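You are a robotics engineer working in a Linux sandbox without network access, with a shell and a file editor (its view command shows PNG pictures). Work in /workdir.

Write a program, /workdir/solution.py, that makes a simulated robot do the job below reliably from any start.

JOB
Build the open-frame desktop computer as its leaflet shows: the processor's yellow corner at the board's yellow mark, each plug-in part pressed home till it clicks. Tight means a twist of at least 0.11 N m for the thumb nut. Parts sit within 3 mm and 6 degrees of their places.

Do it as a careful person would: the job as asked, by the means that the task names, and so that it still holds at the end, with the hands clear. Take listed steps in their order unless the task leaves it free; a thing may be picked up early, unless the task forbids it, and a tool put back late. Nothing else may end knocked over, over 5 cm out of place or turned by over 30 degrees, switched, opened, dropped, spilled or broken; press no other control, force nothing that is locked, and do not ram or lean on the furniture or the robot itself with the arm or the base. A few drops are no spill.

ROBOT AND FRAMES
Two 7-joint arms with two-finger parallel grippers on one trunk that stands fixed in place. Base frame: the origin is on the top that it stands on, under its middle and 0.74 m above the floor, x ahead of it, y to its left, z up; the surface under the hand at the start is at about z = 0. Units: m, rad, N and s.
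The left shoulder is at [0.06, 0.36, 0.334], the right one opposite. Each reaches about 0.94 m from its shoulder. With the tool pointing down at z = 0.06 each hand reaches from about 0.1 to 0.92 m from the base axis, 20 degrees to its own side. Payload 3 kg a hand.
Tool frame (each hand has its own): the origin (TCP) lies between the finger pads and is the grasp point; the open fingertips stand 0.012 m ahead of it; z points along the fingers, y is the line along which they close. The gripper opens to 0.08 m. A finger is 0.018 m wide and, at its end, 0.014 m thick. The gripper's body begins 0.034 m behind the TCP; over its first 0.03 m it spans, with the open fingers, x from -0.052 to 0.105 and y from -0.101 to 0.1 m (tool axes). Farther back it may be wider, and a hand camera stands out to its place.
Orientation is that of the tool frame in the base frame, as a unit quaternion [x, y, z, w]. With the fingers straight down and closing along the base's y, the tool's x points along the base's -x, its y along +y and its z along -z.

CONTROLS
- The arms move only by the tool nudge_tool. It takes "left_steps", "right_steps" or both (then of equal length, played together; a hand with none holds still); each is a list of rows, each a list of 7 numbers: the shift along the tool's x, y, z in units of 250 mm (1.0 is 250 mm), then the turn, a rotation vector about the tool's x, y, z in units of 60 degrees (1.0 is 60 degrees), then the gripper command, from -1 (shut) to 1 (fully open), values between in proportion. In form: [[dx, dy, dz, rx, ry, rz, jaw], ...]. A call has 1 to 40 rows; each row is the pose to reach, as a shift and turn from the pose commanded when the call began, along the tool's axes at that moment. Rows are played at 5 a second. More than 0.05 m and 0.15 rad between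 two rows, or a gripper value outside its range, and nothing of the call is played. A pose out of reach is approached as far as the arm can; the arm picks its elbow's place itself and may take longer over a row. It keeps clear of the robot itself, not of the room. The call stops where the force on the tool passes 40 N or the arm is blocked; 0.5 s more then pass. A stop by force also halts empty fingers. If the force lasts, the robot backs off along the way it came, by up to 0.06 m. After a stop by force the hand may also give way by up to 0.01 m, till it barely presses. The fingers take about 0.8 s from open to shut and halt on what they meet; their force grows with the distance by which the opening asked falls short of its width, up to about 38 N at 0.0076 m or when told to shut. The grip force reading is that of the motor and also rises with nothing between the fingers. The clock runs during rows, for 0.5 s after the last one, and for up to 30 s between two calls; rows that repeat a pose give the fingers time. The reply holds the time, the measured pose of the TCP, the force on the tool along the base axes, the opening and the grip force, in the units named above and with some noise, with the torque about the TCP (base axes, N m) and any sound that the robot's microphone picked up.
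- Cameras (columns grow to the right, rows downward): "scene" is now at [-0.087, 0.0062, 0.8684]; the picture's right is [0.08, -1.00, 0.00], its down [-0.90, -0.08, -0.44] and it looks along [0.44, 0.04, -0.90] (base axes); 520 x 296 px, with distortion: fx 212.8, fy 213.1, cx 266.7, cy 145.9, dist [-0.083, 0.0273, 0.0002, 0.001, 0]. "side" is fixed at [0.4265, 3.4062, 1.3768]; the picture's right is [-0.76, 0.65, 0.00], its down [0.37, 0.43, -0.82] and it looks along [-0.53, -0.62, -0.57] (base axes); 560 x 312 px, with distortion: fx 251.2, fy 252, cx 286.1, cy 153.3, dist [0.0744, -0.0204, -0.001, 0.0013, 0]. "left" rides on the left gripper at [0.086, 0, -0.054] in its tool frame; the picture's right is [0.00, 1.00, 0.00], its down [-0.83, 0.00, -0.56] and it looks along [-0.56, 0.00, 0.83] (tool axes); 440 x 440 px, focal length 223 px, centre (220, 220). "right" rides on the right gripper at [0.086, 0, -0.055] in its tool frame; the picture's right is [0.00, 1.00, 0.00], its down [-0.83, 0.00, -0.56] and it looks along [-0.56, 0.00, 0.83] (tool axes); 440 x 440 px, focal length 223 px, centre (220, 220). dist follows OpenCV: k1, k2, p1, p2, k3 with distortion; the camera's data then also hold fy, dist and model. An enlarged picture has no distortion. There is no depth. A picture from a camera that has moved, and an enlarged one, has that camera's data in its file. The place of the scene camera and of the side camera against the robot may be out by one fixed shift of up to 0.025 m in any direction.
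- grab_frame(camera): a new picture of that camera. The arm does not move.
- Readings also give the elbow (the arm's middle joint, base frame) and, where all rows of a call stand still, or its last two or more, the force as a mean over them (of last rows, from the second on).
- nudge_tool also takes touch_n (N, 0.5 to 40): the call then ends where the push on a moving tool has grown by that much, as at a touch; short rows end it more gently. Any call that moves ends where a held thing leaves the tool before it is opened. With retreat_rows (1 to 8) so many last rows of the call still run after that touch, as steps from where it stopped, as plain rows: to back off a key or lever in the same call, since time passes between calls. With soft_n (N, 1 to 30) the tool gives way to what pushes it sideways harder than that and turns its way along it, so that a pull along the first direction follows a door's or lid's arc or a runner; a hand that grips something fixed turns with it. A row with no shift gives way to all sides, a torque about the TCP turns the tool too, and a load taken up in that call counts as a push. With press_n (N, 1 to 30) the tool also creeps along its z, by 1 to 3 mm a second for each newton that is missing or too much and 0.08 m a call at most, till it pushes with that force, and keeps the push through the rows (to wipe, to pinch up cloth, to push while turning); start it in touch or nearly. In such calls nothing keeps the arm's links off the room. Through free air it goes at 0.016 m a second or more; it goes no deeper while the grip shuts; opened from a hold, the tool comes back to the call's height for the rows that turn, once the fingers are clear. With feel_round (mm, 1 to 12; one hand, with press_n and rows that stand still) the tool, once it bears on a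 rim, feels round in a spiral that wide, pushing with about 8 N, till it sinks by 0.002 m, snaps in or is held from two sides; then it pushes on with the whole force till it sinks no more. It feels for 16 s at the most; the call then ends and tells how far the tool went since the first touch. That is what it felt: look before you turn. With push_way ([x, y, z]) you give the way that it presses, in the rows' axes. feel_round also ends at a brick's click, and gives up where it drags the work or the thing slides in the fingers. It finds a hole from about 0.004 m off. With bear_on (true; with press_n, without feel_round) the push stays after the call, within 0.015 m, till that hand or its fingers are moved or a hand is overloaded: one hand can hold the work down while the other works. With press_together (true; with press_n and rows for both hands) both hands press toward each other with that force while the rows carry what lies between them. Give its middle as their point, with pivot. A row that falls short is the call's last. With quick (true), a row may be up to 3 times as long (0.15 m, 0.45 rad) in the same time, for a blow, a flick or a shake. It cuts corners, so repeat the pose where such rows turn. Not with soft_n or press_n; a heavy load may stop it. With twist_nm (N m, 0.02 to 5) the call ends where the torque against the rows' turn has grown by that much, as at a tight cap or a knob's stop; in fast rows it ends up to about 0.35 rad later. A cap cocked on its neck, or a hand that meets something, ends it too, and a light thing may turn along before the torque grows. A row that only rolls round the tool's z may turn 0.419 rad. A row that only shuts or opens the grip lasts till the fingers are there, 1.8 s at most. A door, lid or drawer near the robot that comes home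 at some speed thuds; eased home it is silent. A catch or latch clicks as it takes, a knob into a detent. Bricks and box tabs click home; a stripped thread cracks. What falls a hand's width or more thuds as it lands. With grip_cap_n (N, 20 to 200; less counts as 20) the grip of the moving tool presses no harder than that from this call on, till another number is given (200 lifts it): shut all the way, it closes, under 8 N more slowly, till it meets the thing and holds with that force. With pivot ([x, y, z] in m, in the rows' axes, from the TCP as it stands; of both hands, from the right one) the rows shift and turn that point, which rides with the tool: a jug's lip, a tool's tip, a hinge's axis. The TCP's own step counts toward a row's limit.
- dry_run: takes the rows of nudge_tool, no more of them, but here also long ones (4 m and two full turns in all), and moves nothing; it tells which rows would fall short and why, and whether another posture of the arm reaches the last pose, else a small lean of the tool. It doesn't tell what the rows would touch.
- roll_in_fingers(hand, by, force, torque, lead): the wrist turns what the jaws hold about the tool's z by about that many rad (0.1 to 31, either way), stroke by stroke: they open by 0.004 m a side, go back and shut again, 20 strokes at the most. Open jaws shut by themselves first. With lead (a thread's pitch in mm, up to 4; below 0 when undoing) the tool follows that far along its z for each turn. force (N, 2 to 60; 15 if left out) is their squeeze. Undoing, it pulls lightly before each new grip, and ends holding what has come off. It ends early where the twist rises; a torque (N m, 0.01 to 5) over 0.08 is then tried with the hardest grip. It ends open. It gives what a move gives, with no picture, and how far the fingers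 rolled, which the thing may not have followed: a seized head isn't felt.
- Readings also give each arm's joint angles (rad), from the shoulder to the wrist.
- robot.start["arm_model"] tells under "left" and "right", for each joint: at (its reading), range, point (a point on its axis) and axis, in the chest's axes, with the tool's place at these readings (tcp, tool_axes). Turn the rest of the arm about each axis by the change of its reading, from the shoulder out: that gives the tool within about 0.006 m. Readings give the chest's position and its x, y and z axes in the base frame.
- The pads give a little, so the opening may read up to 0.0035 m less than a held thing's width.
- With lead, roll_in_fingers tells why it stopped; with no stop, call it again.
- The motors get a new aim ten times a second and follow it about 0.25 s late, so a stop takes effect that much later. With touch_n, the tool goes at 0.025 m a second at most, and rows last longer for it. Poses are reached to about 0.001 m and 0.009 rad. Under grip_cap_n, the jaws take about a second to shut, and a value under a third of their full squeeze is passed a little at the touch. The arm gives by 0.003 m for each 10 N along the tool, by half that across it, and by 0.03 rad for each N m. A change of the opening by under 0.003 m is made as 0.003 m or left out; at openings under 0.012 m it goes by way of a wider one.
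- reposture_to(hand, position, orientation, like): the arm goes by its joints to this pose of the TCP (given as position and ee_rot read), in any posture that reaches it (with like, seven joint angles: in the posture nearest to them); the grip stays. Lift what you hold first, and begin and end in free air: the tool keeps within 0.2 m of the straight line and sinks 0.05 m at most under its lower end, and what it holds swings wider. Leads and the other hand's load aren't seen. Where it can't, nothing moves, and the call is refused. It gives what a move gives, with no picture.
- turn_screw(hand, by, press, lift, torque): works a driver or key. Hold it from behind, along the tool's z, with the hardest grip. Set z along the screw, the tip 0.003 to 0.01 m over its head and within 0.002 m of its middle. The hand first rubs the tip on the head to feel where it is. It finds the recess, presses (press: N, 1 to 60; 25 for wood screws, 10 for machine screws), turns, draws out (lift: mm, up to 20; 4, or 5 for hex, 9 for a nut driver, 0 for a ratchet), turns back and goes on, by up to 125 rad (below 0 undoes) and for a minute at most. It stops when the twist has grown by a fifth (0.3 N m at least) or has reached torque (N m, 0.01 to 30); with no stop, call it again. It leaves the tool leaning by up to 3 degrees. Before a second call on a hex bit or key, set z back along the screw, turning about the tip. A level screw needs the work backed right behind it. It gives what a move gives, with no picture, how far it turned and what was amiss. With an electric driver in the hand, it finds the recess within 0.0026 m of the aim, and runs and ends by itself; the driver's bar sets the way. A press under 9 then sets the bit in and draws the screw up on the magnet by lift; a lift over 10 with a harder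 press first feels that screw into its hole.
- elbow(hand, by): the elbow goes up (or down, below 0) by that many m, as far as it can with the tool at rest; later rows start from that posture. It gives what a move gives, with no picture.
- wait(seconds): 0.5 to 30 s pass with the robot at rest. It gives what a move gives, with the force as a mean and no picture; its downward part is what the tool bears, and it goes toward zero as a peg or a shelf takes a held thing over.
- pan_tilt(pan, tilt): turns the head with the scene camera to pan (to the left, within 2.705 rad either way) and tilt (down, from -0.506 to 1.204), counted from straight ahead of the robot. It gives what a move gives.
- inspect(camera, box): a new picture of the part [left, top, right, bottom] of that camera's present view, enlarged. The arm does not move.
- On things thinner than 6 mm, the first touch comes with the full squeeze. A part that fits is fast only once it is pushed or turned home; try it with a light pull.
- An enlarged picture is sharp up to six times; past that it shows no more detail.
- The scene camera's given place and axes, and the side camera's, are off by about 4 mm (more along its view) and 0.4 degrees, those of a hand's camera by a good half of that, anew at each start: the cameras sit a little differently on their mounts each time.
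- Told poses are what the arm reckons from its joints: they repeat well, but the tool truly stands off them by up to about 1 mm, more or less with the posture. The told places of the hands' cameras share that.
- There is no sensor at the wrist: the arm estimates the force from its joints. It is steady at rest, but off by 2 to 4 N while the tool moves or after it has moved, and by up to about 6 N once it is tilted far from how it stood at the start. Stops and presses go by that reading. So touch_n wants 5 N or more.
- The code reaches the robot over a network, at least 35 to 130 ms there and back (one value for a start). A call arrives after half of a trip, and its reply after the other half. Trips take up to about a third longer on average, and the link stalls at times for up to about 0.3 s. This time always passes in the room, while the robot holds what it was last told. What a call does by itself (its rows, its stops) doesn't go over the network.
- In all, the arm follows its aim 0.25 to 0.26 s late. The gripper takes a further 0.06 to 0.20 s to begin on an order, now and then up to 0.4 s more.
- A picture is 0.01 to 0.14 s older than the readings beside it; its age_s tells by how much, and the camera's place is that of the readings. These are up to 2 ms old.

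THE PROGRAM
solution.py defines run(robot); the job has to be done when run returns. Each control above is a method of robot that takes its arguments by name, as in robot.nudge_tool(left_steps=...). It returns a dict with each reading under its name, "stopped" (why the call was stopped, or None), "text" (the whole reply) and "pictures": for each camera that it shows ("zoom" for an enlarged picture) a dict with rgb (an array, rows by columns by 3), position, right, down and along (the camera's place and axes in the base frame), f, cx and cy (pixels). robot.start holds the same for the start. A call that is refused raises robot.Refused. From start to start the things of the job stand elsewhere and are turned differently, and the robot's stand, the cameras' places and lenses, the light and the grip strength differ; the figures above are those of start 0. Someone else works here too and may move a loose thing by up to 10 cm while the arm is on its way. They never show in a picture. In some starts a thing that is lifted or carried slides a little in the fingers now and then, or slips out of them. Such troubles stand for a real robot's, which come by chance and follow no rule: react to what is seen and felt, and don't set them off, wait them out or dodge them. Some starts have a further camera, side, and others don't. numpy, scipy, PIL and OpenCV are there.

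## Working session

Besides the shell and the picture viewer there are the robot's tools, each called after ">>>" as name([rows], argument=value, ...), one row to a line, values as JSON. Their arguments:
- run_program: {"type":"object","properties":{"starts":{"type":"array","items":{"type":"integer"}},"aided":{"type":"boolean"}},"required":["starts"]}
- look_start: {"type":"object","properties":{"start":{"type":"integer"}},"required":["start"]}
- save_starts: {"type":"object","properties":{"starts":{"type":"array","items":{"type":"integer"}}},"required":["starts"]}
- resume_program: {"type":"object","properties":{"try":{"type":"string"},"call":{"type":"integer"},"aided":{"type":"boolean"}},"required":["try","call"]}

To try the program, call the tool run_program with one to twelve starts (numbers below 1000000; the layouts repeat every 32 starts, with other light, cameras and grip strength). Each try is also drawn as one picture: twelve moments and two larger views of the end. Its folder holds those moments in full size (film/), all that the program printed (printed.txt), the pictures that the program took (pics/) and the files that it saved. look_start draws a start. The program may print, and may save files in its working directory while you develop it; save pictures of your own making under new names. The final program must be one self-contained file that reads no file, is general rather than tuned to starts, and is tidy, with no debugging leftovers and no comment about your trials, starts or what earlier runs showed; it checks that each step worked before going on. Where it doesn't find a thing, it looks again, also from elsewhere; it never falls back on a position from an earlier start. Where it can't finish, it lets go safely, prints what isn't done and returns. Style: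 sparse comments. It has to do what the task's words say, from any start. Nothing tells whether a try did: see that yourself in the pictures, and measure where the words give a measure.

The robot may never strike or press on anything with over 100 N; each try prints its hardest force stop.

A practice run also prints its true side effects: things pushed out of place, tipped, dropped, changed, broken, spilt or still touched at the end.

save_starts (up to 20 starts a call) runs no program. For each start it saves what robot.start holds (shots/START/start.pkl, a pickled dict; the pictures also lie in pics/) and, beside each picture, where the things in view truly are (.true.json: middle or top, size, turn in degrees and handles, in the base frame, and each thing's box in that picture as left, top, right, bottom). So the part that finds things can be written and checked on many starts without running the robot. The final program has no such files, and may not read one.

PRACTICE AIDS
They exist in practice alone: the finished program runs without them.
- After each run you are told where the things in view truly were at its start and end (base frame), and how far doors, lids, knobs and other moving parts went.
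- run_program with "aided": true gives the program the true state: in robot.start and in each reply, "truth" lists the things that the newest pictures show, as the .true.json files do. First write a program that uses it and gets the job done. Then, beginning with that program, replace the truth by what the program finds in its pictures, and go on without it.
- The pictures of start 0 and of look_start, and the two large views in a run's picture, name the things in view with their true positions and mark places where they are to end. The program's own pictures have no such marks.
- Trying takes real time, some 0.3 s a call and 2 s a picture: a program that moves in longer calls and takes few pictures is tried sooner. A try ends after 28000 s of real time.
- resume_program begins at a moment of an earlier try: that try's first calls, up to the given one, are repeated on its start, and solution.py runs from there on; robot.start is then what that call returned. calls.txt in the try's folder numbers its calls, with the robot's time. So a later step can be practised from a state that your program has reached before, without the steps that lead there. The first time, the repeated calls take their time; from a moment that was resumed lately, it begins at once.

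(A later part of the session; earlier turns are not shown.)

```bash
cd /workdir && cat dev/p2_parts.py dev/p2_find.py
```

```text
# ---------------------------------------------------------------- the parts
# Each has its origin under its middle, with x to the right, y to the rear and z up as the leaflet draws it.

SIGNS = list(itertools.product((-1, 1), (-1, 1)))
UPRIGHT, UPSIDE_DOWN = [pose()], [pose(rx=180)]
ON_X, ON_Y = [pose(ry=90), pose(ry=-90)], [pose(rx=90), pose(rx=-90)]
STUDS = [(76 * x, 76 * y) for x, y in SIGNS]
BOARD_ON_STAND = 23.0


class Part:
    """`body`: the box to grip; `turns`: its symmetry about z (0 if round); `rests`: how it may lie."""

    def __init__(self, name, solids, body=None, turns=1, rests=UPRIGHT, fallen=(), step=1.5):
        self.name, self.shape, self.turns = name, Shape(solids, step), turns
        self.body = None if body is None else np.reshape(body, (3, 2)).astype(float)
        self.rests, self.fallen = list(rests), list(fallen)
        self.radius = norm(self.shape.points - self.shape.middle, axis=1).max()

    def balls(self, T):
        """Balls that cover the part at pose T."""
        counts = np.ceil(self.shape.half / 14).astype(int)
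        cell = self.shape.half / counts
        middles = list(itertools.product(*((2 * np.arange(n) + 1 - n) * c for n, c in zip(counts, cell))))
        return np.c_[apply(T, self.shape.middle + middles), np.full(len(middles), norm(cell))]


def block(x, y, a, b, z0, z1, paint, **more):
    return box(x - a, x + a, y - b, y + b, z0, z1, paint, **more)


def socket(x, y, a, b, top, wall, paint, foot=0.0):
    return [block(x, y, a, b, foot, top, paint), block(x, y, a - wall, b - wall, top, top + 0.02, 'mouth')]


def corner_mark(x, y, z):
    return prism([(x, y), (x + 12, y), (x, y + 12)], z, z + 0.05, 'yellow')


def board_solids():
    solids = [block(0, 0, 85, 85, -3, 0, 'pcb'), box(-85, -60.3, -51.2, 56, -0.5, 30, 'steel', bevel=0.6),
              block(-14, -47, 43, 10.7, 0, 3, 'black'), block(-10, 12, 23.75, 23.75, 0, 3, 'black'),
              block(-10, 12, 17.1, 17.1, 0, 3.05, 'gold'), corner_mark(-41.35, -19.33, 0)]
    solids += [disc(x, y, 5.5, 0.03, 'gold') for x, y in STUDS]
    for row in [(-36, 73, 13.4, 3.7, 7, 1.6, 'black'), (4, 73, 9.15, 5.4, 12, 1.8, 'steel'),
                (35, 4, 3.5, 66, 7.4, 1.55, 'black'), (56, 4, 3.5, 66, 7.4, 1.55, 'black'),
                (77, 4, 6.5, 27, 12, 1.85, 'cream'), (76, -46, 5.35, 7.9, 9, 1.6, 'black'),
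                (-11, -71, 45, 3.9, 11.5, 2.1, 'cream')]:
        solids += socket(*row)
    for a, b in SIGNS:
        solids += [block(-10 + 22.85 * a, 12 + 18.05 * b, 1.45, 6.25, 3, 5.9, 'steel'),
                   block(-10 + 18.05 * a, 12 + 22.85 * b, 6.25, 1.45, 3, 5.9, 'steel'),
                   block(-14 + 38.2 * a, -47 + 12.15 * b, 6.1, 0.85, 0, 7.3, 'black')]
    for a in (-1, 1):
        solids += [block(-14 + 43.05 * a, -47, 1.25, 13, 0, 7.3, 'black'),
                   lathe(-10, 12 + 36.5 * a, [(1.8, 0), (1.8, 17), (0.8, 19)], 'gold', 12)]
    for y in range(-12, 44, 11):
        solids += [block(-52.4, y, 3.25, 3.25, 0, 6, 'frame'), lathe(-45, y, [(2.5, 0), (2.5, 5.7)], 'steel', 12)]
    return solids


def holder_solids():
    solids = [prism(rounded(-115, 115, -117.5, 117.5, 6), 0, 8, 'rack')]
    for x, y, a, b, top in [(-88, 35, 6.5, 68.5, 15), (-50, 35, 6.5, 68.5, 15), (-5, 60, 8.8, 29.3, 18),
                            (85, 73, 15.4, 6, 14), (85, 25, 11.4, 7.5, 18), (0, -97.3, 59.5, 3.4, 19.5)]:
        solids.append(block(x, y, a, b, 8, top, 'rack'))
    return solids + socket(35, -12, 8, 10.4, 15.5, 5.2, 'rack', 8) + socket(-20, -85, 47.5, 6.7, 17, 5.4, 'rack', 8)


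LEAFLET = Part('leaflet', [block(0, 148.5, 210, 148.5, -2, 0, 'white').moved(pose(rx=63))], step=6)
MAT = Part('mat', [box(-620, 630, -900, 0, -2, 0, 'table')], step=6)
FOOTING = Part('robot', [lathe(0, 0, [(54, 0), (54, 20), (44, 70)], 'frame'), box(-80, 68, -30, 30, 60, 135, 'black')] + [
    solid.moved(pose(60, y)) for y in (-360, 360) for solid in (
        prism([(14, -96), (14, 96), (-140, -74), (-140, 74)], 0, 16, 'white'),
        Solid([(*p, z) for x, r, z in ((0, 74, 0), (0, 74, 30), (0, 57, 140), (-90, 66, 0), (-90, 60, 95))
               for p in circle(x, 0, r)], 'white'),
        lathe(0, 0, [(58, 140), (58, 333)], 'white'))], step=5)
FRAME = Part('frame', [prism(rounded(-107.5, 107.5, -107.5, 107.5, 11.8), 1, 11, 'frame'),
                       box(-100.4, 100.4, -105.4, -97.7, 11, 11.2, 'stripe')]
             + [lathe(x, y, [(2.07, 11), (2.07, 35.7), (1.0, 38)], 'white', 16) for x, y in STUDS], step=2)
HOLDER = Part('card holder', holder_solids(), step=2.5)
PAD = Part('processor block', [block(0, 0, 16, 26, 0, 14, 'white', bevel=0.6)], turns=2)
BOARD = Part('main board', board_solids(), (-85, -60.3, -51.2, 56, 7, 30))
SPACER = Part('spacer', [lathe(0, 0, [(5.6, 0), (6, 0.4), (6, 13.6), (5.6, 14)], 'gold', 32, crease=50),
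                         disc(0, 0, 3.1, 14.03, 'mouth', 20), disc(0, 0, 3.1, -0.01, 'mouth', 20)],
              (-6, 6, -6, 6, 0, 14), 0, fallen=ON_X[:1], step=0.7)
NUT = Part('thumb nut', [lathe(0, 0, [(7.95, 0), (7.95, 9.6)], 'red', 32),
                         disc(0, 0, 2.6, 9.63, 'mouth', 20), disc(0, 0, 2.6, -0.01, 'mouth', 20)],
           (-8, 8, -8, 8, 0, 9.6), 0, fallen=ON_X[:1], step=0.7)
DRIVE = Part('drive', [block(0, 0, 39.7, 9.95, 0, 2, 'black'), block(0, 0, 39.7, 9.95, 2, 9.5, 'teal')]
             + [block(0, 4.5 * k, 39.7, 0.92, 9.5, 12.5, 'teal') for k in range(-2, 3)],
             (-39.7, 39.7, -10, 10, 0, 12.5), 2, fallen=ON_Y[:1] + UPSIDE_DOWN)
PROCESSOR = Part('processor', [block(0, 0, 20, 20, 0, 1.4, 'pcb'), block(0, 0, 16.5, 16.5, 1.4, 4.5, 'steel', bevel=0.35),
                               corner_mark(-15, -15, 4.5)],
                 (-16.5, 16.5, -16.5, 16.5, 1.4, 4.5), fallen=UPSIDE_DOWN, step=1)
STICK = Part('boot stick', [block(0, 0, 6, 2.25, 0, 11, 'steel'), block(0, 0, 8.9, 3.95, 10.5, 42.3, 'yellow', bevel=1.2)],
             (-9, 9, -4, 4, 11, 42), 2, (), ON_Y[:1], step=1)
WIRELESS = Part('wireless card', [block(0, 0, 10.4, 0.8, 0, 32, 'pcb'), box(-9, 9, -3.2, -0.8, 8, 29, 'steel')],
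                (-10.4, 10.4, -3.2, 0.8, 8, 32), 1, (), ON_Y, step=1)
SINK = Part('heat sink', [block(3.04 * k, 0, 0.7, 28, 8, 34, 'fins', weight=1.0 if abs(k) == 9 else 0.12) for k in range(-9, 10)]
            + [block(0, 0, 28, 28, 4.7, 8, 'fins'), block(0, 0, 18, 18, 0, 4.7, 'steel', weight=0),
               block(0, 0, 7.55, 42.4, 4.7, 7.5, 'steel')]
            + [disc(0, y, 2.8, 7.53, 'mouth', 16) for y in (-36.5, 36.5)]
            + [lathe(23.5 * a, 23.5 * b, [(1.5, 34), (1.5, 39), (1, 40)], 'steel', 12) for a, b in SIGNS],
            (-28, 28, -28, 28, 8, 34), 2, fallen=ON_X[:1] + UPSIDE_DOWN)
FAN = Part('fan', [block(0, 0, 28, 28, 0, 14, 'orange'), disc(0, 0, 25.8, 14.03, 'black', 48)]
           + [disc(23.5 * a, 23.5 * b, 1.85, 14.03, 'mouth', 12) for a, b in SIGNS],
           (-28, 28, -28, 28, 0, 14), 4, fallen=ON_X[:1])
MEMORY = Part('memory module', [block(0, 0, 0.7, 63, 0, 7, 'pcb'), block(0, 0, 3, 66.2, 6.5, 33.7, 'red', bevel=0.4),
                                box(-3.4, 3.4, 29.8, 62.3, 27, 34, 'white')],
              (-3, 3, -66, 66, 7, 33.7), 1, (), ON_X)
POWER = Part('power module', [block(0, 0, 3.4, 24, 0, 11, 'black'), block(0, 0, 4.5, 24.8, 10.5, 40, 'purple', bevel=0.6)],
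             (-4.5, 4.5, -25, 25, 11, 40), 2, (), ON_X[:1])
BUTTON = Part('power button', [block(0, 0, 2.45, 5, 0, 8, 'black'), block(0, 0, 7.9, 7.9, 7.9, 24, 'white', bevel=0.8),
                               lathe(0, 0, [(5.4, 24), (5.4, 25.5)], 'green')],
              (-8, 8, -8, 8, 8, 24), 2, ON_X[:1] + ON_Y[:1], UPRIGHT + UPSIDE_DOWN, step=0.8)
CARD = Part('graphics card', [box(-58, 92, -0.8, 1.8, 9, 66, 'black'), block(0, 0, 42, 0.8, 4.2, 9, 'black'),
                              box(-42, -31.1, -0.8, 0.8, 0, 4.2, 'gold'), box(-28.9, 42, -0.8, 0.8, 0, 4.2, 'gold'),
                              box(-54, 90, -17, -0.8, 11, 65.5, 'blue', bevel=0.8), box(-59.3, -58, -17, 1.8, 9, 70, 'steel')],
            (-54, 90, -17, 1.8, 9, 66), 1, ON_Y[:1], ON_Y[1:] + UPRIGHT + UPSIDE_DOWN)

IN_HOLDER = [(MEMORY, pose(-88, 35, 9)), (MEMORY, pose(-50, 35, 9)), (POWER, pose(-5, 60, 9)),
             (STICK, pose(85, 25, 9)), (WIRELESS, pose(85, 73, 9))]
STOCKED = Part('card holder', HOLDER.shape.solids + [s.moved(T) for part, T in IN_HOLDER for s in part.shape.solids], step=2.5)


# ---------------------------------------------------------------- finding parts in a picture

TABLE, GOLD, FINS = (PAINTS.index(p) for p in ('table', 'gold', 'fins'))


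def paint_distance(tones, paint):
    """Squared distance from a paint, which may look paler or stronger, and darker or brighter, than it is."""
    hue, grey = TONES[paint, 1:] - TONES[TABLE, 1:], tones[..., 1:3] - TONES[TABLE, 1:]
    strong = norm(hue)
    share = np.clip(grey @ hue / (strong ** 2 + 1e-6), 0.5, 1.3)
    off = norm(grey - share[..., None] * hue, axis=-1) / (0.1 + 0.12 * strong)
    glare = (tones[..., 0] > 5.25) & (paint == GOLD)
    return np.minimum(np.where(glare, 1.0, 9.0),
                      off ** 2 + ((tones[..., 0] - TONES[paint, 0]) / (0.3 + 0.45 * min(strong, 1.0))) ** 2)


def likeness(tones, paint, under):
    """From -1 to 1: is this tone rather the paint, or what would be seen there without it?"""
    if paint == FINS:
        return np.clip(np.minimum(2 * np.log(tones[..., 3] / 1.7), 3 - 0.5 * paint_distance(tones, paint)), -1, 1)
    other = np.zeros(tones.shape[:-1])
    for p in np.unique(under):
        other = np.where(under == p, paint_distance(tones, p), other)
    return np.clip((np.minimum(other, 6.0) - paint_distance(tones, paint)) / 4, -1, 1)


class Sight:
    """A view with the light taken out, judged by the things known to be in it."""

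    def __init__(self, view):
        self.view = view
        u, v = np.meshgrid(*(np.arange(2, n, 5.0) for n in view.size))
        uv = np.stack([u, v], -1)
        _, paint, _, which = view.cast(uv.reshape(-1, 2), view.others)
        self.under = np.where(which < 0, TABLE, paint).reshape(u.shape)
        light = view.sample(uv, 1.5) - TONES[self.under]
        self.light = np.stack([median_filter(light[..., k], 27, mode='mirror') for k in range(3)], -1)
        rough = cv2.GaussianBlur(np.abs(view.tones(0.6)[..., 0] - view.tones(2.0)[..., 0]), (0, 0), 2.0)[2::5, 2::5]
        self.rough = (rough + 1e-3) / (percentile_filter(rough, 20, 27, mode='mirror') + 2e-3)

    def at(self, uv):
        j, i = np.moveaxis(np.clip(np.round((uv - 2) / 5).astype(int), 0, np.array(self.under.shape[::-1]) - 1), -1, 0)
        return np.concatenate([self.view.sample(uv) - self.light[i, j], self.rough[i, j, None]], -1), self.under[i, j]

    def painted(self, shape, T):
        """How well the faces of the shape at pose T show their paints, and what share of it is in sight."""
        corners = self.view.project(apply(T, shape.points))
        uv = np.random.default_rng(0).uniform(corners.min(0), corners.max(0), (900, 2))
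        whole = (self.view.cast(uv, [(shape, T)])[3] == 0).sum()
        uv = uv[self.view.inside(uv)]
        _, paint, normal, which = self.view.cast(uv, [(shape, T)] + self.view.others)
        tones, under = self.at(uv)
        weight = (which == 0) * (0.3 + np.maximum(normal[:, 2], 0))
        total, count = 0.0, 1e-6
        for p in np.unique(paint[(which == 0) & TELLING[paint]]):
            w = weight * (paint == p)
            total += w @ likeness(tones, p, under) / np.sqrt(w.sum())
            count += np.sqrt(w.sum())
        return total / count, (which == 0).sum() / (whole + 1)


class TopView:
    """A picture redrawn as a map of the bench, on which outlines are looked for."""
    LEVEL = 10.0

    def __init__(self, sight, grain, bounds):
        self.sight, self.grain, view = sight, grain, sight.view
        corners = view.on_level(np.array([(0, 0), (0, 1), (1, 0), (1, 1)]) * view.size, self.LEVEL)[:, :2]
        self.origin = np.maximum(corners.min(0), bounds[0])
        counts = np.maximum((np.minimum(corners.max(0), bounds[1]) - self.origin) // grain, 4).astype(int)
        x, y = np.meshgrid(*(np.arange(2 * n) * grain / 2 for n in counts), indexing='ij')
        uv = view.project(np.stack([x + self.origin[0], y + self.origin[1], 0 * x + self.LEVEL], -1))
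        self.seen = view.inside(uv)[::2, ::2]
        self.tones, self.under = sight.at(uv[::2, ::2])
        dx, dy = np.gradient(cv2.GaussianBlur(view.sample(uv), (0, 0), 0.7), axis=(0, 1))
        steps = [soft(2 * norm(dx * np.cos(a) + dy * np.sin(a), axis=-1)) for a in np.arange(8, dtype=np.float32) * np.pi / 8]
        self.layers = {k: self.seen * cv2.dilate(steps[k] - 0.6 * steps[k - 4], np.ones((3, 3)))[::2, ::2] for k in range(8)}

    def layer(self, key):
        if key not in self.layers:
            self.layers[key] = (self.seen * likeness(self.tones, PAINTS.index(key), self.under)).astype(np.float32)
        return self.layers[key]

    def matches(self, part, rest, most):
        """The best few poses of the part as it lies that way up, each with a score."""
        T, points, angles, paints, weights = stencil(part, rest)
        eye = self.sight.view.T[:3, 3]
        flat = points[:, :2] * ((eye[2] - self.LEVEL) / (eye[2] - points[:, 2:])) / self.grain
        pad = int(norm(flat, axis=1).max()) + 2
        layers = {key: np.pad(self.layer(key), pad) for key in [*range(8), *set(paints)]}
        span = 360 / max(1, part.turns) if abs(rest[2, 2]) > 0.9 else 360
        count = 1 if part.turns == 0 and abs(rest[2, 2]) > 0.9 else int(np.clip(pad * 2.6, 24, 90) * span / 360)
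        (n, m), scores = self.seen.shape, []
        for yaw in np.arange(count) * span / count:
            keys = np.round((angles + yaw) / 22.5).astype(int) % 8
            total = np.zeros((n, m), np.float32)
            for (i, j), key, w in zip(np.round(flat @ pose(rz=yaw)[:2, :2].T).astype(int) + pad, [*keys, *paints], weights):
                total += w * layers[key][i:i + n, j:j + m]
            scores.append(total)
        best, turn = np.max(scores, 0), np.argmax(scores, 0)
        tops = np.argwhere((best >= cv2.dilate(best, np.ones((7, 7)))) & self.seen)
        found = []
        for i, j in sorted(tops, key=lambda ij: -best[ij[0], ij[1]])[:most]:
            spot = np.r_[self.origin + self.grain * np.array([i, j]), self.LEVEL]
            spot = eye + (spot - eye) * (eye[2] - np.median(points[:, 2])) / (eye[2] - self.LEVEL)
            found.append((best[i, j], pose(spot[0], spot[1], rz=turn[i, j] * span / count) @ T))
        return found


def level_under(point, things):
    down = np.array([[0.0, 0.0, -1.0]])
    drops = [shape.cast(apply(inv(T), (point[0], point[1], 900)), down @ T[:3, :3])[0][0] for shape, T in things]
    return 900 - min(drops + [900])


def spot(top, part, rests, most, highest=16.0):
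    """Places where the part seems to lie, on nothing taller than `highest`, as (score, pose)."""
    sight, view, found = top.sight, top.sight.view, []
    for rest in rests:
        for match, T in top.matches(part, rest, most):
            middle, eye = apply(T, part.shape.middle), view.T[:3, 3]
            level = level_under(middle, view.others)
            if match < 0.42 or level > highest:
                continue
            T = shifted(T, *((eye - middle) * level / (eye[2] - middle[2])))
            spin = 5 if part.turns or abs(rest[2, 2]) < 0.9 else 0
            fit = refine(part.shape, T, [view], (3, 3, 2, 1, 1, spin), 'table', pose(*apply(T, part.shape.middle)),
                         top.grain * np.array([1.5, 1.0, 0.7, 0.6]))
            paints, share = sight.painted(part.shape, fit.T)
            if share > 0.45:
                middle, height = apply(fit.T, part.shape.middle), apply(T, part.shape.middle)[2]
                middle = eye + (middle - eye) * (eye[2] - height) / (eye[2] - middle[2])
                T = pose(*middle, rz=yaw_of(fit.T @ inv(T))) @ pose(*-apply(T, part.shape.middle)) @ T
                found.append((0.5 * match + (0.4 * fit.score + 0.15 * paints) * share, T))
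    return sorted(found, key=lambda pair: -pair[0])


def laid(part, rest):
    points = apply(rest, part.shape.points)
    low, high = points.min(0), points.max(0)
    return shifted(rest, -(low[0] + high[0]) / 2, -(low[1] + high[1]) / 2, -low[2])


def stencil(part, rest):
    """Edge points with their directions and face points with their paints, as seen from straight above."""
    T, rng = laid(part, rest), np.random.default_rng(1)
    f = 200 * 2000 / part.radius
    view = View(dict(rgb=np.zeros((440, 440, 3)), f=f, cx=220, cy=220), pose(0.1, 0.1, 2000, rx=180))
    outline = Outline(part.shape, T, view, 'table', 3000)
    edges = np.searchsorted(np.cumsum(outline.weight), (np.arange(56) + 0.5) / 56 * outline.weight.sum())
    uv = rng.uniform(20, 420, (3000, 2))
    far, paint, _, which = view.cast(uv, [(part.shape, T)])
    faces, shares = [], []
    for p in np.unique(paint[(which == 0) & TELLING[paint]]):
        ids = np.flatnonzero((paint == p) & (which == 0))
        faces += list(ids[:round(0.4 * np.sqrt(len(ids)))])
    points = np.vstack([apply(T, outline.points[edges]), view.T[:3, 3] + view.rays(uv[faces]) * far[faces, None]])
    angles = np.degrees(np.arctan2(-outline.across[edges, 1], outline.across[edges, 0]))
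    weights = np.r_[np.full(56, 1 / 56), np.full(len(faces), 0.5 / max(1, len(faces)))].astype(np.float32)
    return T, points, angles, [PAINTS[p] for p in paint[faces]], weights
```

```bash
cd /workdir && cat dev/p3_arm.py dev/p4_hand.py
```

```text
# ---------------------------------------------------------------- arm postures and paths

MOUNT = pose(86.0, 0, -54.5) @ pose(ry=-34.1) @ pose(rz=90)
HAND_BALLS = np.array([(0, y, -68, 38) for y in (-68, -23, 23, 68)] + [(82, 0, -66, 30), (45, 0, -88, 22)]
                      + [(0, y, -9, 21) for y in (-48, -16, 16, 48)], float)


def hand_down(x, y, z, yaw=0.0, lean=0.0):
    """Fingers down, the camera toward the robot at yaw 0; a lean of 34 has the camera look straight down."""
    return pose(x, y, z, rz=yaw) @ pose(ry=180 + lean)


def beads(a, b, radius):
    n = int(norm(np.subtract(b, a)) / radius) + 2
    return np.c_[np.linspace(a, b, n), np.full(n, radius)]


STAND = np.vstack([beads((5, 0, 120), (-160, 0, 830), 22), beads((-80, 0, 100), (42, 0, 100), 35),
                   [(0, 0, 30, 54), (-120, 0, 890, 75)]]
                  + [np.r_[beads((60, y, 130), (60, y, 300), 60), beads((55, y, 35), (-20, y, 35), 80)]
                     for y in (-360, 360)])


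class Chain:
    """One arm's kinematics, with balls that cover its links."""

    def __init__(self, model, chest):
        self.at, self.limits = np.array(model['at']), np.array(model['range'])
        self.points = P = apply(chest, 1000 * np.array(model['point']))
        self.axes = A = unit(np.array(model['axis']))
        tool = pose(*(1000 * np.array(model['tcp'])))
        tool[:3, :3] = Rotation.from_matrix(np.array(model['tool_axes']).T).as_matrix()
        self.tool = chest @ tool
        self.K = np.array([np.cross(np.eye(3), a) for a in A])
        fore = A[4] * np.sign(A[4] @ (P[4] - P[3]))
        balls = [(0, P[0] + s * A[1], 62) for s in (-55, 55)]
        balls += [(2, P[0] + t * (P[2] - P[0]), 60) for t in (0.3, 0.55, 0.8)]
        balls += [(2, P[3] + s * A[3], 62) for s in (-55, 55)]
        balls += [(4, P[4] - d * fore, 60) for d in (320, 250, 190)]
        balls += [(4, P[4] - d * fore + s * A[5], r) for d, r in ((125, 42), (62, 46), (0, 52)) for s in (-55, 55)]
        balls += [(6, apply(self.tool, (0, 0, -d)), 48) for d in (250, 187, 125)]
        balls += [(6, apply(self.tool, b[:3]), b[3]) for b in HAND_BALLS]
        self.link, self.middles, self.radii = (np.array(column) for column in zip(*balls))

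    def links(self, Q):
        d = (np.atleast_2d(Q) - self.at)[..., None, None]
        L = np.tile(np.eye(4), (len(d), 7, 1, 1))
        L[..., :3, :3] += np.sin(d) * self.K + (1 - np.cos(d)) * (self.K @ self.K)
        L[..., :3, 3] = self.points - (L[..., :3, :3] @ self.points[..., None])[..., 0]
        for i in range(1, 7):
            L[:, i] = L[:, i - 1] @ L[:, i]
        return L

    def tools(self, Q):
        return self.links(Q)[:, 6] @ self.tool

    def balls(self, Q, load=()):
        load = np.reshape(load, (-1, 4))
        L = self.links(Q)[:, np.r_[self.link, np.full(len(load), 6)]]
        middles = np.vstack([self.middles, apply(self.tool, load[:, :3])])
        return (L[..., :3, :3] @ middles[..., None])[..., 0] + L[..., :3, 3], np.r_[self.radii, load[:, 3]]

    def solve(self, T, Q, swing=None, rounds=45):
        """Joint angles for T from each seed in Q; `swing` asks for the elbow that far out of the upright plane."""
        Q = np.array(Q, float)
        swing = np.full(len(Q), np.nan) if swing is None else swing
        side = unit(np.cross((0, 0, 1), T[:3, 3] - 200 * T[:3, 2] - self.points[0]))
        for i in range(rounds + 1):
            L = self.links(Q)
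            F = L[:, 6] @ self.tool
            a = (L[..., :3, :3] @ self.axes[..., None])[..., 0]
            p = (L[..., :3, :3] @ self.points[..., None])[..., 0] + L[..., :3, 3]
            error = np.c_[(T[:3, 3] - F[:, :3, 3]) / 300,
                          Rotation.from_matrix(T[:3, :3] @ F[:, :3, :3].transpose(0, 2, 1)).as_rotvec()]
            if i == rounds:
                return Q, norm(error, axis=1) < 1.5e-3
            asked = np.isfinite(swing) * (0.4 if i < rounds - 10 else 0.0)
            row = (np.cross(a, p[:, 3:4] - p) @ side) * (np.arange(7) < 3) / 300 * asked[:, None]
            J = np.concatenate([np.cross(a, F[:, None, :3, 3] - p) / 300, a, row[..., None]], 2)
            error = np.c_[error, asked * (np.nan_to_num(swing) - (p[:, 3] - self.points[0]) @ side) / 300]
            for _ in range(2):
                step = np.linalg.solve(J @ J.transpose(0, 2, 1) + 2e-4 * np.eye(7), J @ error[..., None])[..., 0]
                stuck = ((Q <= self.limits[:, 0] + 0.03) & (step < 0)) | ((Q >= self.limits[:, 1] - 0.03) & (step > 0))
                if not stuck.any():
                    break
                J = J * ~stuck[..., None]
            step *= np.minimum(1, 0.4 / (norm(step, axis=1, keepdims=True) + 1e-9))
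            Q = np.clip(Q + step, self.limits[:, 0] + 0.03, self.limits[:, 1] - 0.03)

    def postures(self, T, near, spare=0):
        way = T[:3, 3] - 200 * T[:3, 2] - self.points[0]
        heading = np.arctan2(way[1], way[0]) * self.axes[0, 2]
        seeds = [(s, heading, 0.25, 0, 2.3, 0, 0.9, roll) for s in (0, -90, 90, -190, 190) for roll in (-2.6, -0.8, 1.0)]
        loose = np.vstack([near, np.random.default_rng(spare).uniform(*self.limits.T, (spare, 7))])
        seeds = np.vstack([seeds, np.c_[np.full(len(loose), np.nan), loose]])
        Q, solved = self.solve(T, seeds[:, 1:], seeds[:, 0])
        return Q[solved]

    def strain(self, Q):
        margin = np.minimum(Q - self.limits[:, 0], self.limits[:, 1] - Q)
        wanted = np.array([0.3, 0.3, 0.3, 0.14, 0.3, 0.3, 0.3])
        elbow = self.balls(Q)[0][:, 5:7, 2].mean(1)
        return (3 * (np.maximum(0, 1 - margin / wanted) ** 2).sum(1) + 0.35 * np.abs(Q[:, [2, 4]]).sum(1)
                + np.maximum(0, 560 - elbow) / 200)


def box_distance(P, T, half):
    d = np.abs(apply(inv(T), P)) - half
    return norm(np.maximum(d, 0), axis=-1) + np.minimum(d.max(-1), 0)


def ball_distance(P, balls):
    square = (P * P).sum(-1)[..., None] + (balls[:, :3] ** 2).sum(1) - 2 * P @ balls[:, :3].T
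    return (np.sqrt(np.maximum(square, 0)) - balls[:, 3]).min(-1)


class Space:
    """What an arm has to keep off: the room's boxes, the things' boxes, the robot's stand and the other arm."""

    def __init__(self, chain, room, things, other, load=()):
        self.chain, self.room, self.things, self.load = chain, room, things, load
        self.balls = np.vstack([STAND, np.reshape(other, (-1, 4))])

    def clearance(self, Q, in_transit=True):
        B, r = self.chain.balls(Q, self.load)
        P, r = B[:, 2:], r[2:]
        hand = len(self.chain.radii) - len(HAND_BALLS) - 2
        own = ball_distance(P[:, 5:], self.balls) - r[5:]
        far = ball_distance(P[:, :5], self.balls[np.abs(self.balls[:, 1] - self.chain.points[0, 1]) > 1]) - r[:5]
        upper = norm(P[:, hand - 3:, None] - B[:, None, :5], axis=-1).min(2) - 60 - r[hand - 3:]
        wrist = norm(P[:, 8:hand, None] - B[:, None, :3], axis=-1).min(2) - 90 - r[8:hand]
        free = np.min([box_distance(P, *b) for b in self.room], 0) - r
        low = np.min([P[..., 2]] + [box_distance(P, *b) for b in self.things], 0) - r
        if not in_transit:
            own, free, low = own[:, :hand + 1], free[:, :hand + 6], low[:, :hand]
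        return np.hstack([own, far, upper, wrist, free, low]).min(1)

    def passable(self, a, b, margin):
        return self.clearance(np.linspace(a, b, int(np.abs(b - a).max() / 0.03) + 2)).min() > margin

    def path(self, a, b, seed=0):
        margin = min(18.0, self.clearance(np.array([a, b])).min() - 2.0)
        if self.passable(a, b, margin):
            return [a, b]
        rng = np.random.default_rng(seed)
        trees = [[(a, None)], [(b, None)]]
        for k in range(900):
            middle = a + rng.uniform() * (b - a)
            aim = np.clip(middle + rng.normal(size=7) * min(1.2, 0.15 + k / 150), *(self.chain.limits.T + [[0.1], [-0.1]]))
            tips = []
            for tree in (trees if k % 2 else trees[::-1]):
                node = min(tree, key=lambda n: norm(n[0] - aim))
                line = np.linspace(node[0], aim, int(np.abs(aim - node[0]).max() / 0.03) + 2)
                blocked = np.flatnonzero(self.clearance(line) <= margin)
                if len(blocked):
                    if blocked[0] < 6:
                        break
                    aim = line[blocked[0] - 3]
                tree.append((aim, node))
                tips.append((tree[-1], not len(blocked)))
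            if len(tips) == 2 and tips[1][1]:
                halves = [[], []]
                for half, (node, _) in zip(halves, tips if k % 2 else tips[::-1]):
                    while node:
                        half.append(node[0])
                        node = node[1]
                return self.shortened(halves[0][::-1] + halves[1][1:], margin)
        return None

    def shortened(self, path, margin):
        for _ in range(2):
            points = [q for a, b in zip(path, path[1:]) for q in np.linspace(a, b, 4)[:-1]] + [path[-1]]
            path, i = [points[0]], 0
            while i < len(points) - 1:
                i = next((j for j in range(len(points) - 1, i + 1, -1) if self.passable(points[i], points[j], margin)), i + 1)
                path.append(points[i])
            path = path[::-1]
        return path


# ---------------------------------------------------------------- one arm with its hand and camera

# Stretches of a pad's outline: both ends and the way out of the pad.
PAD_EDGES = np.array([((8.8, 2.5, 9.3), (8.8, 8, 9.3), (0, 0, 1)), ((8.8, 9.5, 7.5), (8.8, 9.5, -3), (0, 1, 0)),
                      ((-8, 2.5, -6.2), (-8, 7, -6.2), (0, 0, -1)), ((-0.6, 8.1, -6.2), (-6.6, 8.1, -6.2), (0, 1, 0))])


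@functools.lru_cache(None)
def hand_shape(opening):
    solids = [box(-26, 26, -101, 101, -110, -34, 'finger'), box(-52, 0, -20, 20, -90, -36, 'finger'),
              box(0, 105, -18, 18, -100, -34, 'finger')]
    outline = [(9, 0, 12), (9, 14, 12), (9, 0, -5), (10.5, 25, -22), (10.5, 25, -34), (10.5, 11, -34)]
    return Shape(solids + [Solid([(a * x, side * (opening / 2 + y), z) for x, y, z in outline for a in (-1, 1)], 'finger')
                           for side in (-1, 1)], step=4)


@functools.lru_cache(None)
def finger_shape(opening):
    return Shape(hand_shape(opening).solids[-2:], step=4)


def clearance(shape, T, things):
    """How far the shape at pose T keeps off these (shape, pose) pairs, counted up to 10 mm."""
    least = 10.0
    for other, S in things:
        M = inv(S) @ T
        if box_distance(apply(M, shape.middle), pose(*other.middle), other.half) < norm(shape.half) + 10:
            edges = apply(inv(M), other.samples[:, :3])
            edges = edges[(np.abs(edges - shape.middle) < shape.half + 10).all(1)]
            least = min(least, other.distance(apply(M, shape.points)).min(), shape.distance(edges).min(initial=10))
    return least


def camera_pose(picture):
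    T = pose(*(1000 * np.array(picture['position'])))
    T[:3, :3] = Rotation.from_matrix(np.c_[picture['right'], picture['down'], picture['along']]).as_matrix()
    return T


def pad_shift(view, tool, opening):
    """How far the dark finger pads seem to stand off their place, in the tool's axes, and how well they showed."""
    ends = np.array([(edge + np.outer((1, 1, 0), (0, opening / 2, 0))) * (1, side, 1) for edge in PAD_EDGES for side in (-1, 1)])
    a, b, out = (view.project(apply(tool, P)) for P in (ends[:, 0], ends[:, 1], ends[:, 0] + ends[:, 2]))
    across = unit(b - a) @ np.array([[0.0, 1.0], [-1.0, 0.0]])
    across = (across * np.sign((across * (out - a)).sum(1, keepdims=True)))[:, None]
    points, best = np.linspace(ends[:, 0], ends[:, 1], 8), np.zeros(3)
    for span, grain, step in (10, 0.8, 3.0), (1.6, 0.2, 1.2), (0.4, 0.05, 1.0):
        shifts = best + grid((span, span, 1.4 * span), grain) @ MOUNT[:3, :3].T
        uv = view.project(apply(tool, points[:, :, None] + shifts))
        inner, outer = (view.sample(uv + k * step * across, 0.7 * step)[..., 0] for k in (-1, 1))
        rise = (np.exp(outer) - np.exp(inner)).mean(0)
        if step > 2:
            scores = (np.clip(outer - inner, -0.4, 0.6) - 0.3 * inner).mean((0, 1))
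        else:
            scores = (rise / (np.abs(rise).max(1, keepdims=True) + 2)).mean(0)
        best = shifts[scores.argmax()]
    return best, scores.max()


def hand_looking(eye, target, yaw=0.0):
    along = unit(np.subtract(target, eye))
    right = unit(np.cross(pose(rz=yaw)[:3, 0], along))
    T = pose(*eye)
    T[:3, :3] = np.c_[right, np.cross(along, right), along]
    return T @ inv(MOUNT)


class Arm:
    """`T` is the tool's measured pose, `aim` its commanded one, `fix` the correction of its camera's place."""

    def __init__(self, robot, side, bench):
        self.robot, self.side, self.bench = robot, side, bench
        self.chain = Chain(robot.start['arm_model'][side], pose(*(1000 * np.array(robot.start['chest position']))))
        self.home = hand_down(260, self.chain.points[0, 1], 480)
        self.fix, self.jaw, self.other = np.eye(4), 80.0, None
        self.read(robot.start)
        self.aim = self.T

    def read(self, reply):
        def value(name):
            return np.array(reply[f'{self.side}_{name}'], float)
        self.T = pose(*(1000 * value('position')))
        self.T[:3, :3] = Rotation.from_quat(value('ee_rot')).as_matrix()
        self.q, self.width = value('joint angles'), 1000 * float(value('grip_width'))
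        self.force, self.moment = value('contact_force'), value('moment')
        self.stopped, self.text = reply['stopped'], reply['text']

    @property
    def held(self):
        return next((thing for thing in self.bench.things if thing.on is self), None)

    def play(self, rows, **options):
        """Runs through rows of (pose, opening); tells whether it got to the end."""
        steps = [[*(untwist(inv(self.aim) @ T) / np.repeat([250, 60], 3)).tolist(), float(jaw) / 40 - 1] for T, jaw in rows]
        self.read(self.robot.nudge_tool(**{self.side + '_steps': steps}, **options))
        poses, self.jaw = [self.aim] + [T for T, _ in rows], rows[-1][1]
        arrived = not self.stopped and (gap(self.T, poses[-1])[0] < 3 + options.get('touch_n', 0) / 3 or self.held is not None
                                        and gap(*poses[::len(rows)])[0] < 0.01)
        if 'press_n' in options or 'soft_n' in options:
            self.aim = self.T
        elif arrived:
            self.aim = poses[-1]
        elif 'touch_n' in options or 'twist_nm' in options:
            line = [a @ twist(k * untwist(inv(a) @ b)) for a, b in zip(poses, poses[1:]) for k in np.linspace(0, 1, 100)]
            self.aim = min(line, key=lambda T: norm((T - self.T) * (60, 60, 60, 1)))
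        else:
            self.aim = self.T
        return arrived

    def rows(self, a, b, step=25.0):
        d = untwist(inv(a) @ b)
        n = int(max(norm(d[:3]) / step, norm(d[3:]) / 6)) + 1
        return [(a @ twist(d * (k + 1) / n), self.jaw) for k in range(n)]

    def move(self, *goals, step=25.0, **options):
        rows = [row for a, b in zip((self.aim, *goals), goals) for row in self.rows(a, b, step)]
        return all(self.play(rows[i:i + 40], **options) for i in range(0, len(rows), 40))

    def open_to(self, opening):
        self.play([(self.aim, min(opening, 80.0))])

    def space(self, load=None):
        held = self.held
        if load is None:
            load = () if held is None else held.part.balls(held.local)
        P, r = self.other.chain.balls(self.other.q)
        return Space(self.chain, self.bench.room, self.bench.boxes(), np.c_[P[0], r], load)

    def posture(self, T, space, in_transit=True, thorough=True):
        """The least awkward joint angles for T, with their cost."""
        best = np.inf, None
        for spare in (0, 60, 300) if thorough else (0,):
            Q = self.chain.postures(T, self.q, spare)
            if len(Q):
                free = space.clearance(Q, in_transit)
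                cost = self.chain.strain(Q) + np.maximum(0, 30 - free) / 15 + 0.1 * np.abs(Q - self.q).max(1)
                cost[free < 0] = np.inf
                best = min(best, (cost.min(), Q[cost.argmin()]), key=lambda pair: pair[0])
            if best[0] < 3:
                break
        return best

    def go(self, T, q=None):
        """A planned move through free air."""
        space = self.space()
        q = self.posture(T, space)[1] if q is None else q
        if q is None:
            return False
        for attempt in range(3):
            self.rise()
            path = space.path(self.q, q, attempt)
            if path and self.follow(path, T):
                return True
        log('go failed', self.side, show(T), path is None)  #dbg
        return False

    def follow(self, path, T):
        stops = [q for a, b in zip(path, path[1:]) for q in np.linspace(a, b, int(np.abs(b - a)[:6].max() / 1.2) + 2)[1:]]
        for q, goal in zip(stops, [*self.chain.tools(stops)[:-1], T]):
            try:
                self.read(self.robot.reposture_to(hand=self.side, position=(goal[:3, 3] / 1000).tolist(), like=q.tolist(),
                                                  orientation=Rotation.from_matrix(goal[:3, :3]).as_quat().tolist()))
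            except self.robot.Refused:
                return False
            self.aim = self.T if self.stopped else goal
            if self.stopped:
                return False
        return True

    def lifted(self, T, q, space, least=0.0, way=(0, 0, 1)):
        """The first pose on the way up from T that is clear of all things, with its joint angles."""
        best = -np.inf, T, q
        for height in np.arange(least, least + 141, 10):
            above = shifted(T, *(height * np.array(way)))
            (q,), (solved,) = self.chain.solve(above, [q], rounds=12)
            free = space.clearance(q)[0] - height / 40
            if solved and free > best[0]:
                best = free, above, q
            if not solved or free + height / 40 > 20:
                break
        return best

    def glide(self, *goals):
        """Short moves through free air that keep the arm's posture."""
        for T in goals:
            (q,), (solved,) = self.chain.solve(T, [self.q], rounds=20)
            if not (solved and self.follow([self.q, q], T) or self.move(T)):
                return False
        return True

    def rise(self):
        above = self.lifted(self.aim, self.q, self.space())[1]
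        if gap(above, self.aim)[0] > 1:
            self.glide(above)

    def park(self):
        if gap(self.T, self.home)[0] > 20 and not self.go(self.home):
            raise Trouble(f'the {self.side} arm found no way back')

    def look(self, zoom=1.0, at=None):
        middle = np.array([220.0, 220.0])
        if at is not None:
            P = apply(inv(self.T @ MOUNT), at)
            middle = np.clip(middle + 223 * P[:2] / max(P[2], 1), 220 / zoom, 440 - 220 / zoom)
        frame = np.clip(np.r_[middle - 220 / zoom, middle + 220 / zoom], 0, 440)
        picture = self.robot.inspect(camera=self.side, box=frame.tolist())['pictures']['zoom']
        view = View(picture, self.T @ self.fix @ inv(self.T) @ camera_pose(picture))
        for arm in self, self.other:
            view.moving[arm] = (finger_shape if arm is self else hand_shape)(round(arm.width)), arm.T
            if arm.held:
                view.moving[arm.held] = arm.held.part.shape, arm.held.T
        return view

    def calibrate(self):
        """Finds where the camera truly sits from a picture of the fingers."""
        self.open_to(50)
        found = []
        for lean in 0, -12, 10, -25:
            if self.go(self.home @ pose(ry=lean)):
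                shift, score = pad_shift(self.look(2.1, apply(self.T, (4, 0, 2))), self.T, self.width)
                log('calibration', self.side, shift, score)  #dbg
                found += [shift] * int(score > 0.6)
                agreed = [other for other in found if norm(other - shift) < 0.6]
                if len(agreed) > 1:
                    self.fix = pose(*-np.mean(agreed, 0))
                    return
        raise Trouble(f'the {self.side} camera does not show the fingers well enough')

    def frame_on(self, points, margin):
        """A picture that just takes in these points."""
        P = apply(inv(self.T @ MOUNT), points)
        uv = P[:, :2] / np.maximum(P[:, 2:], 20)
        low, high = np.maximum(uv.min(0), -0.98), np.minimum(uv.max(0), 0.98)
        half = (high - low).max() / 2 + margin / np.median(P[:, 2])
        return self.look(np.clip(0.98 / half, 1, 6), apply(self.T @ MOUNT, 100 * np.r_[(low + high) / 2, 1]))
```

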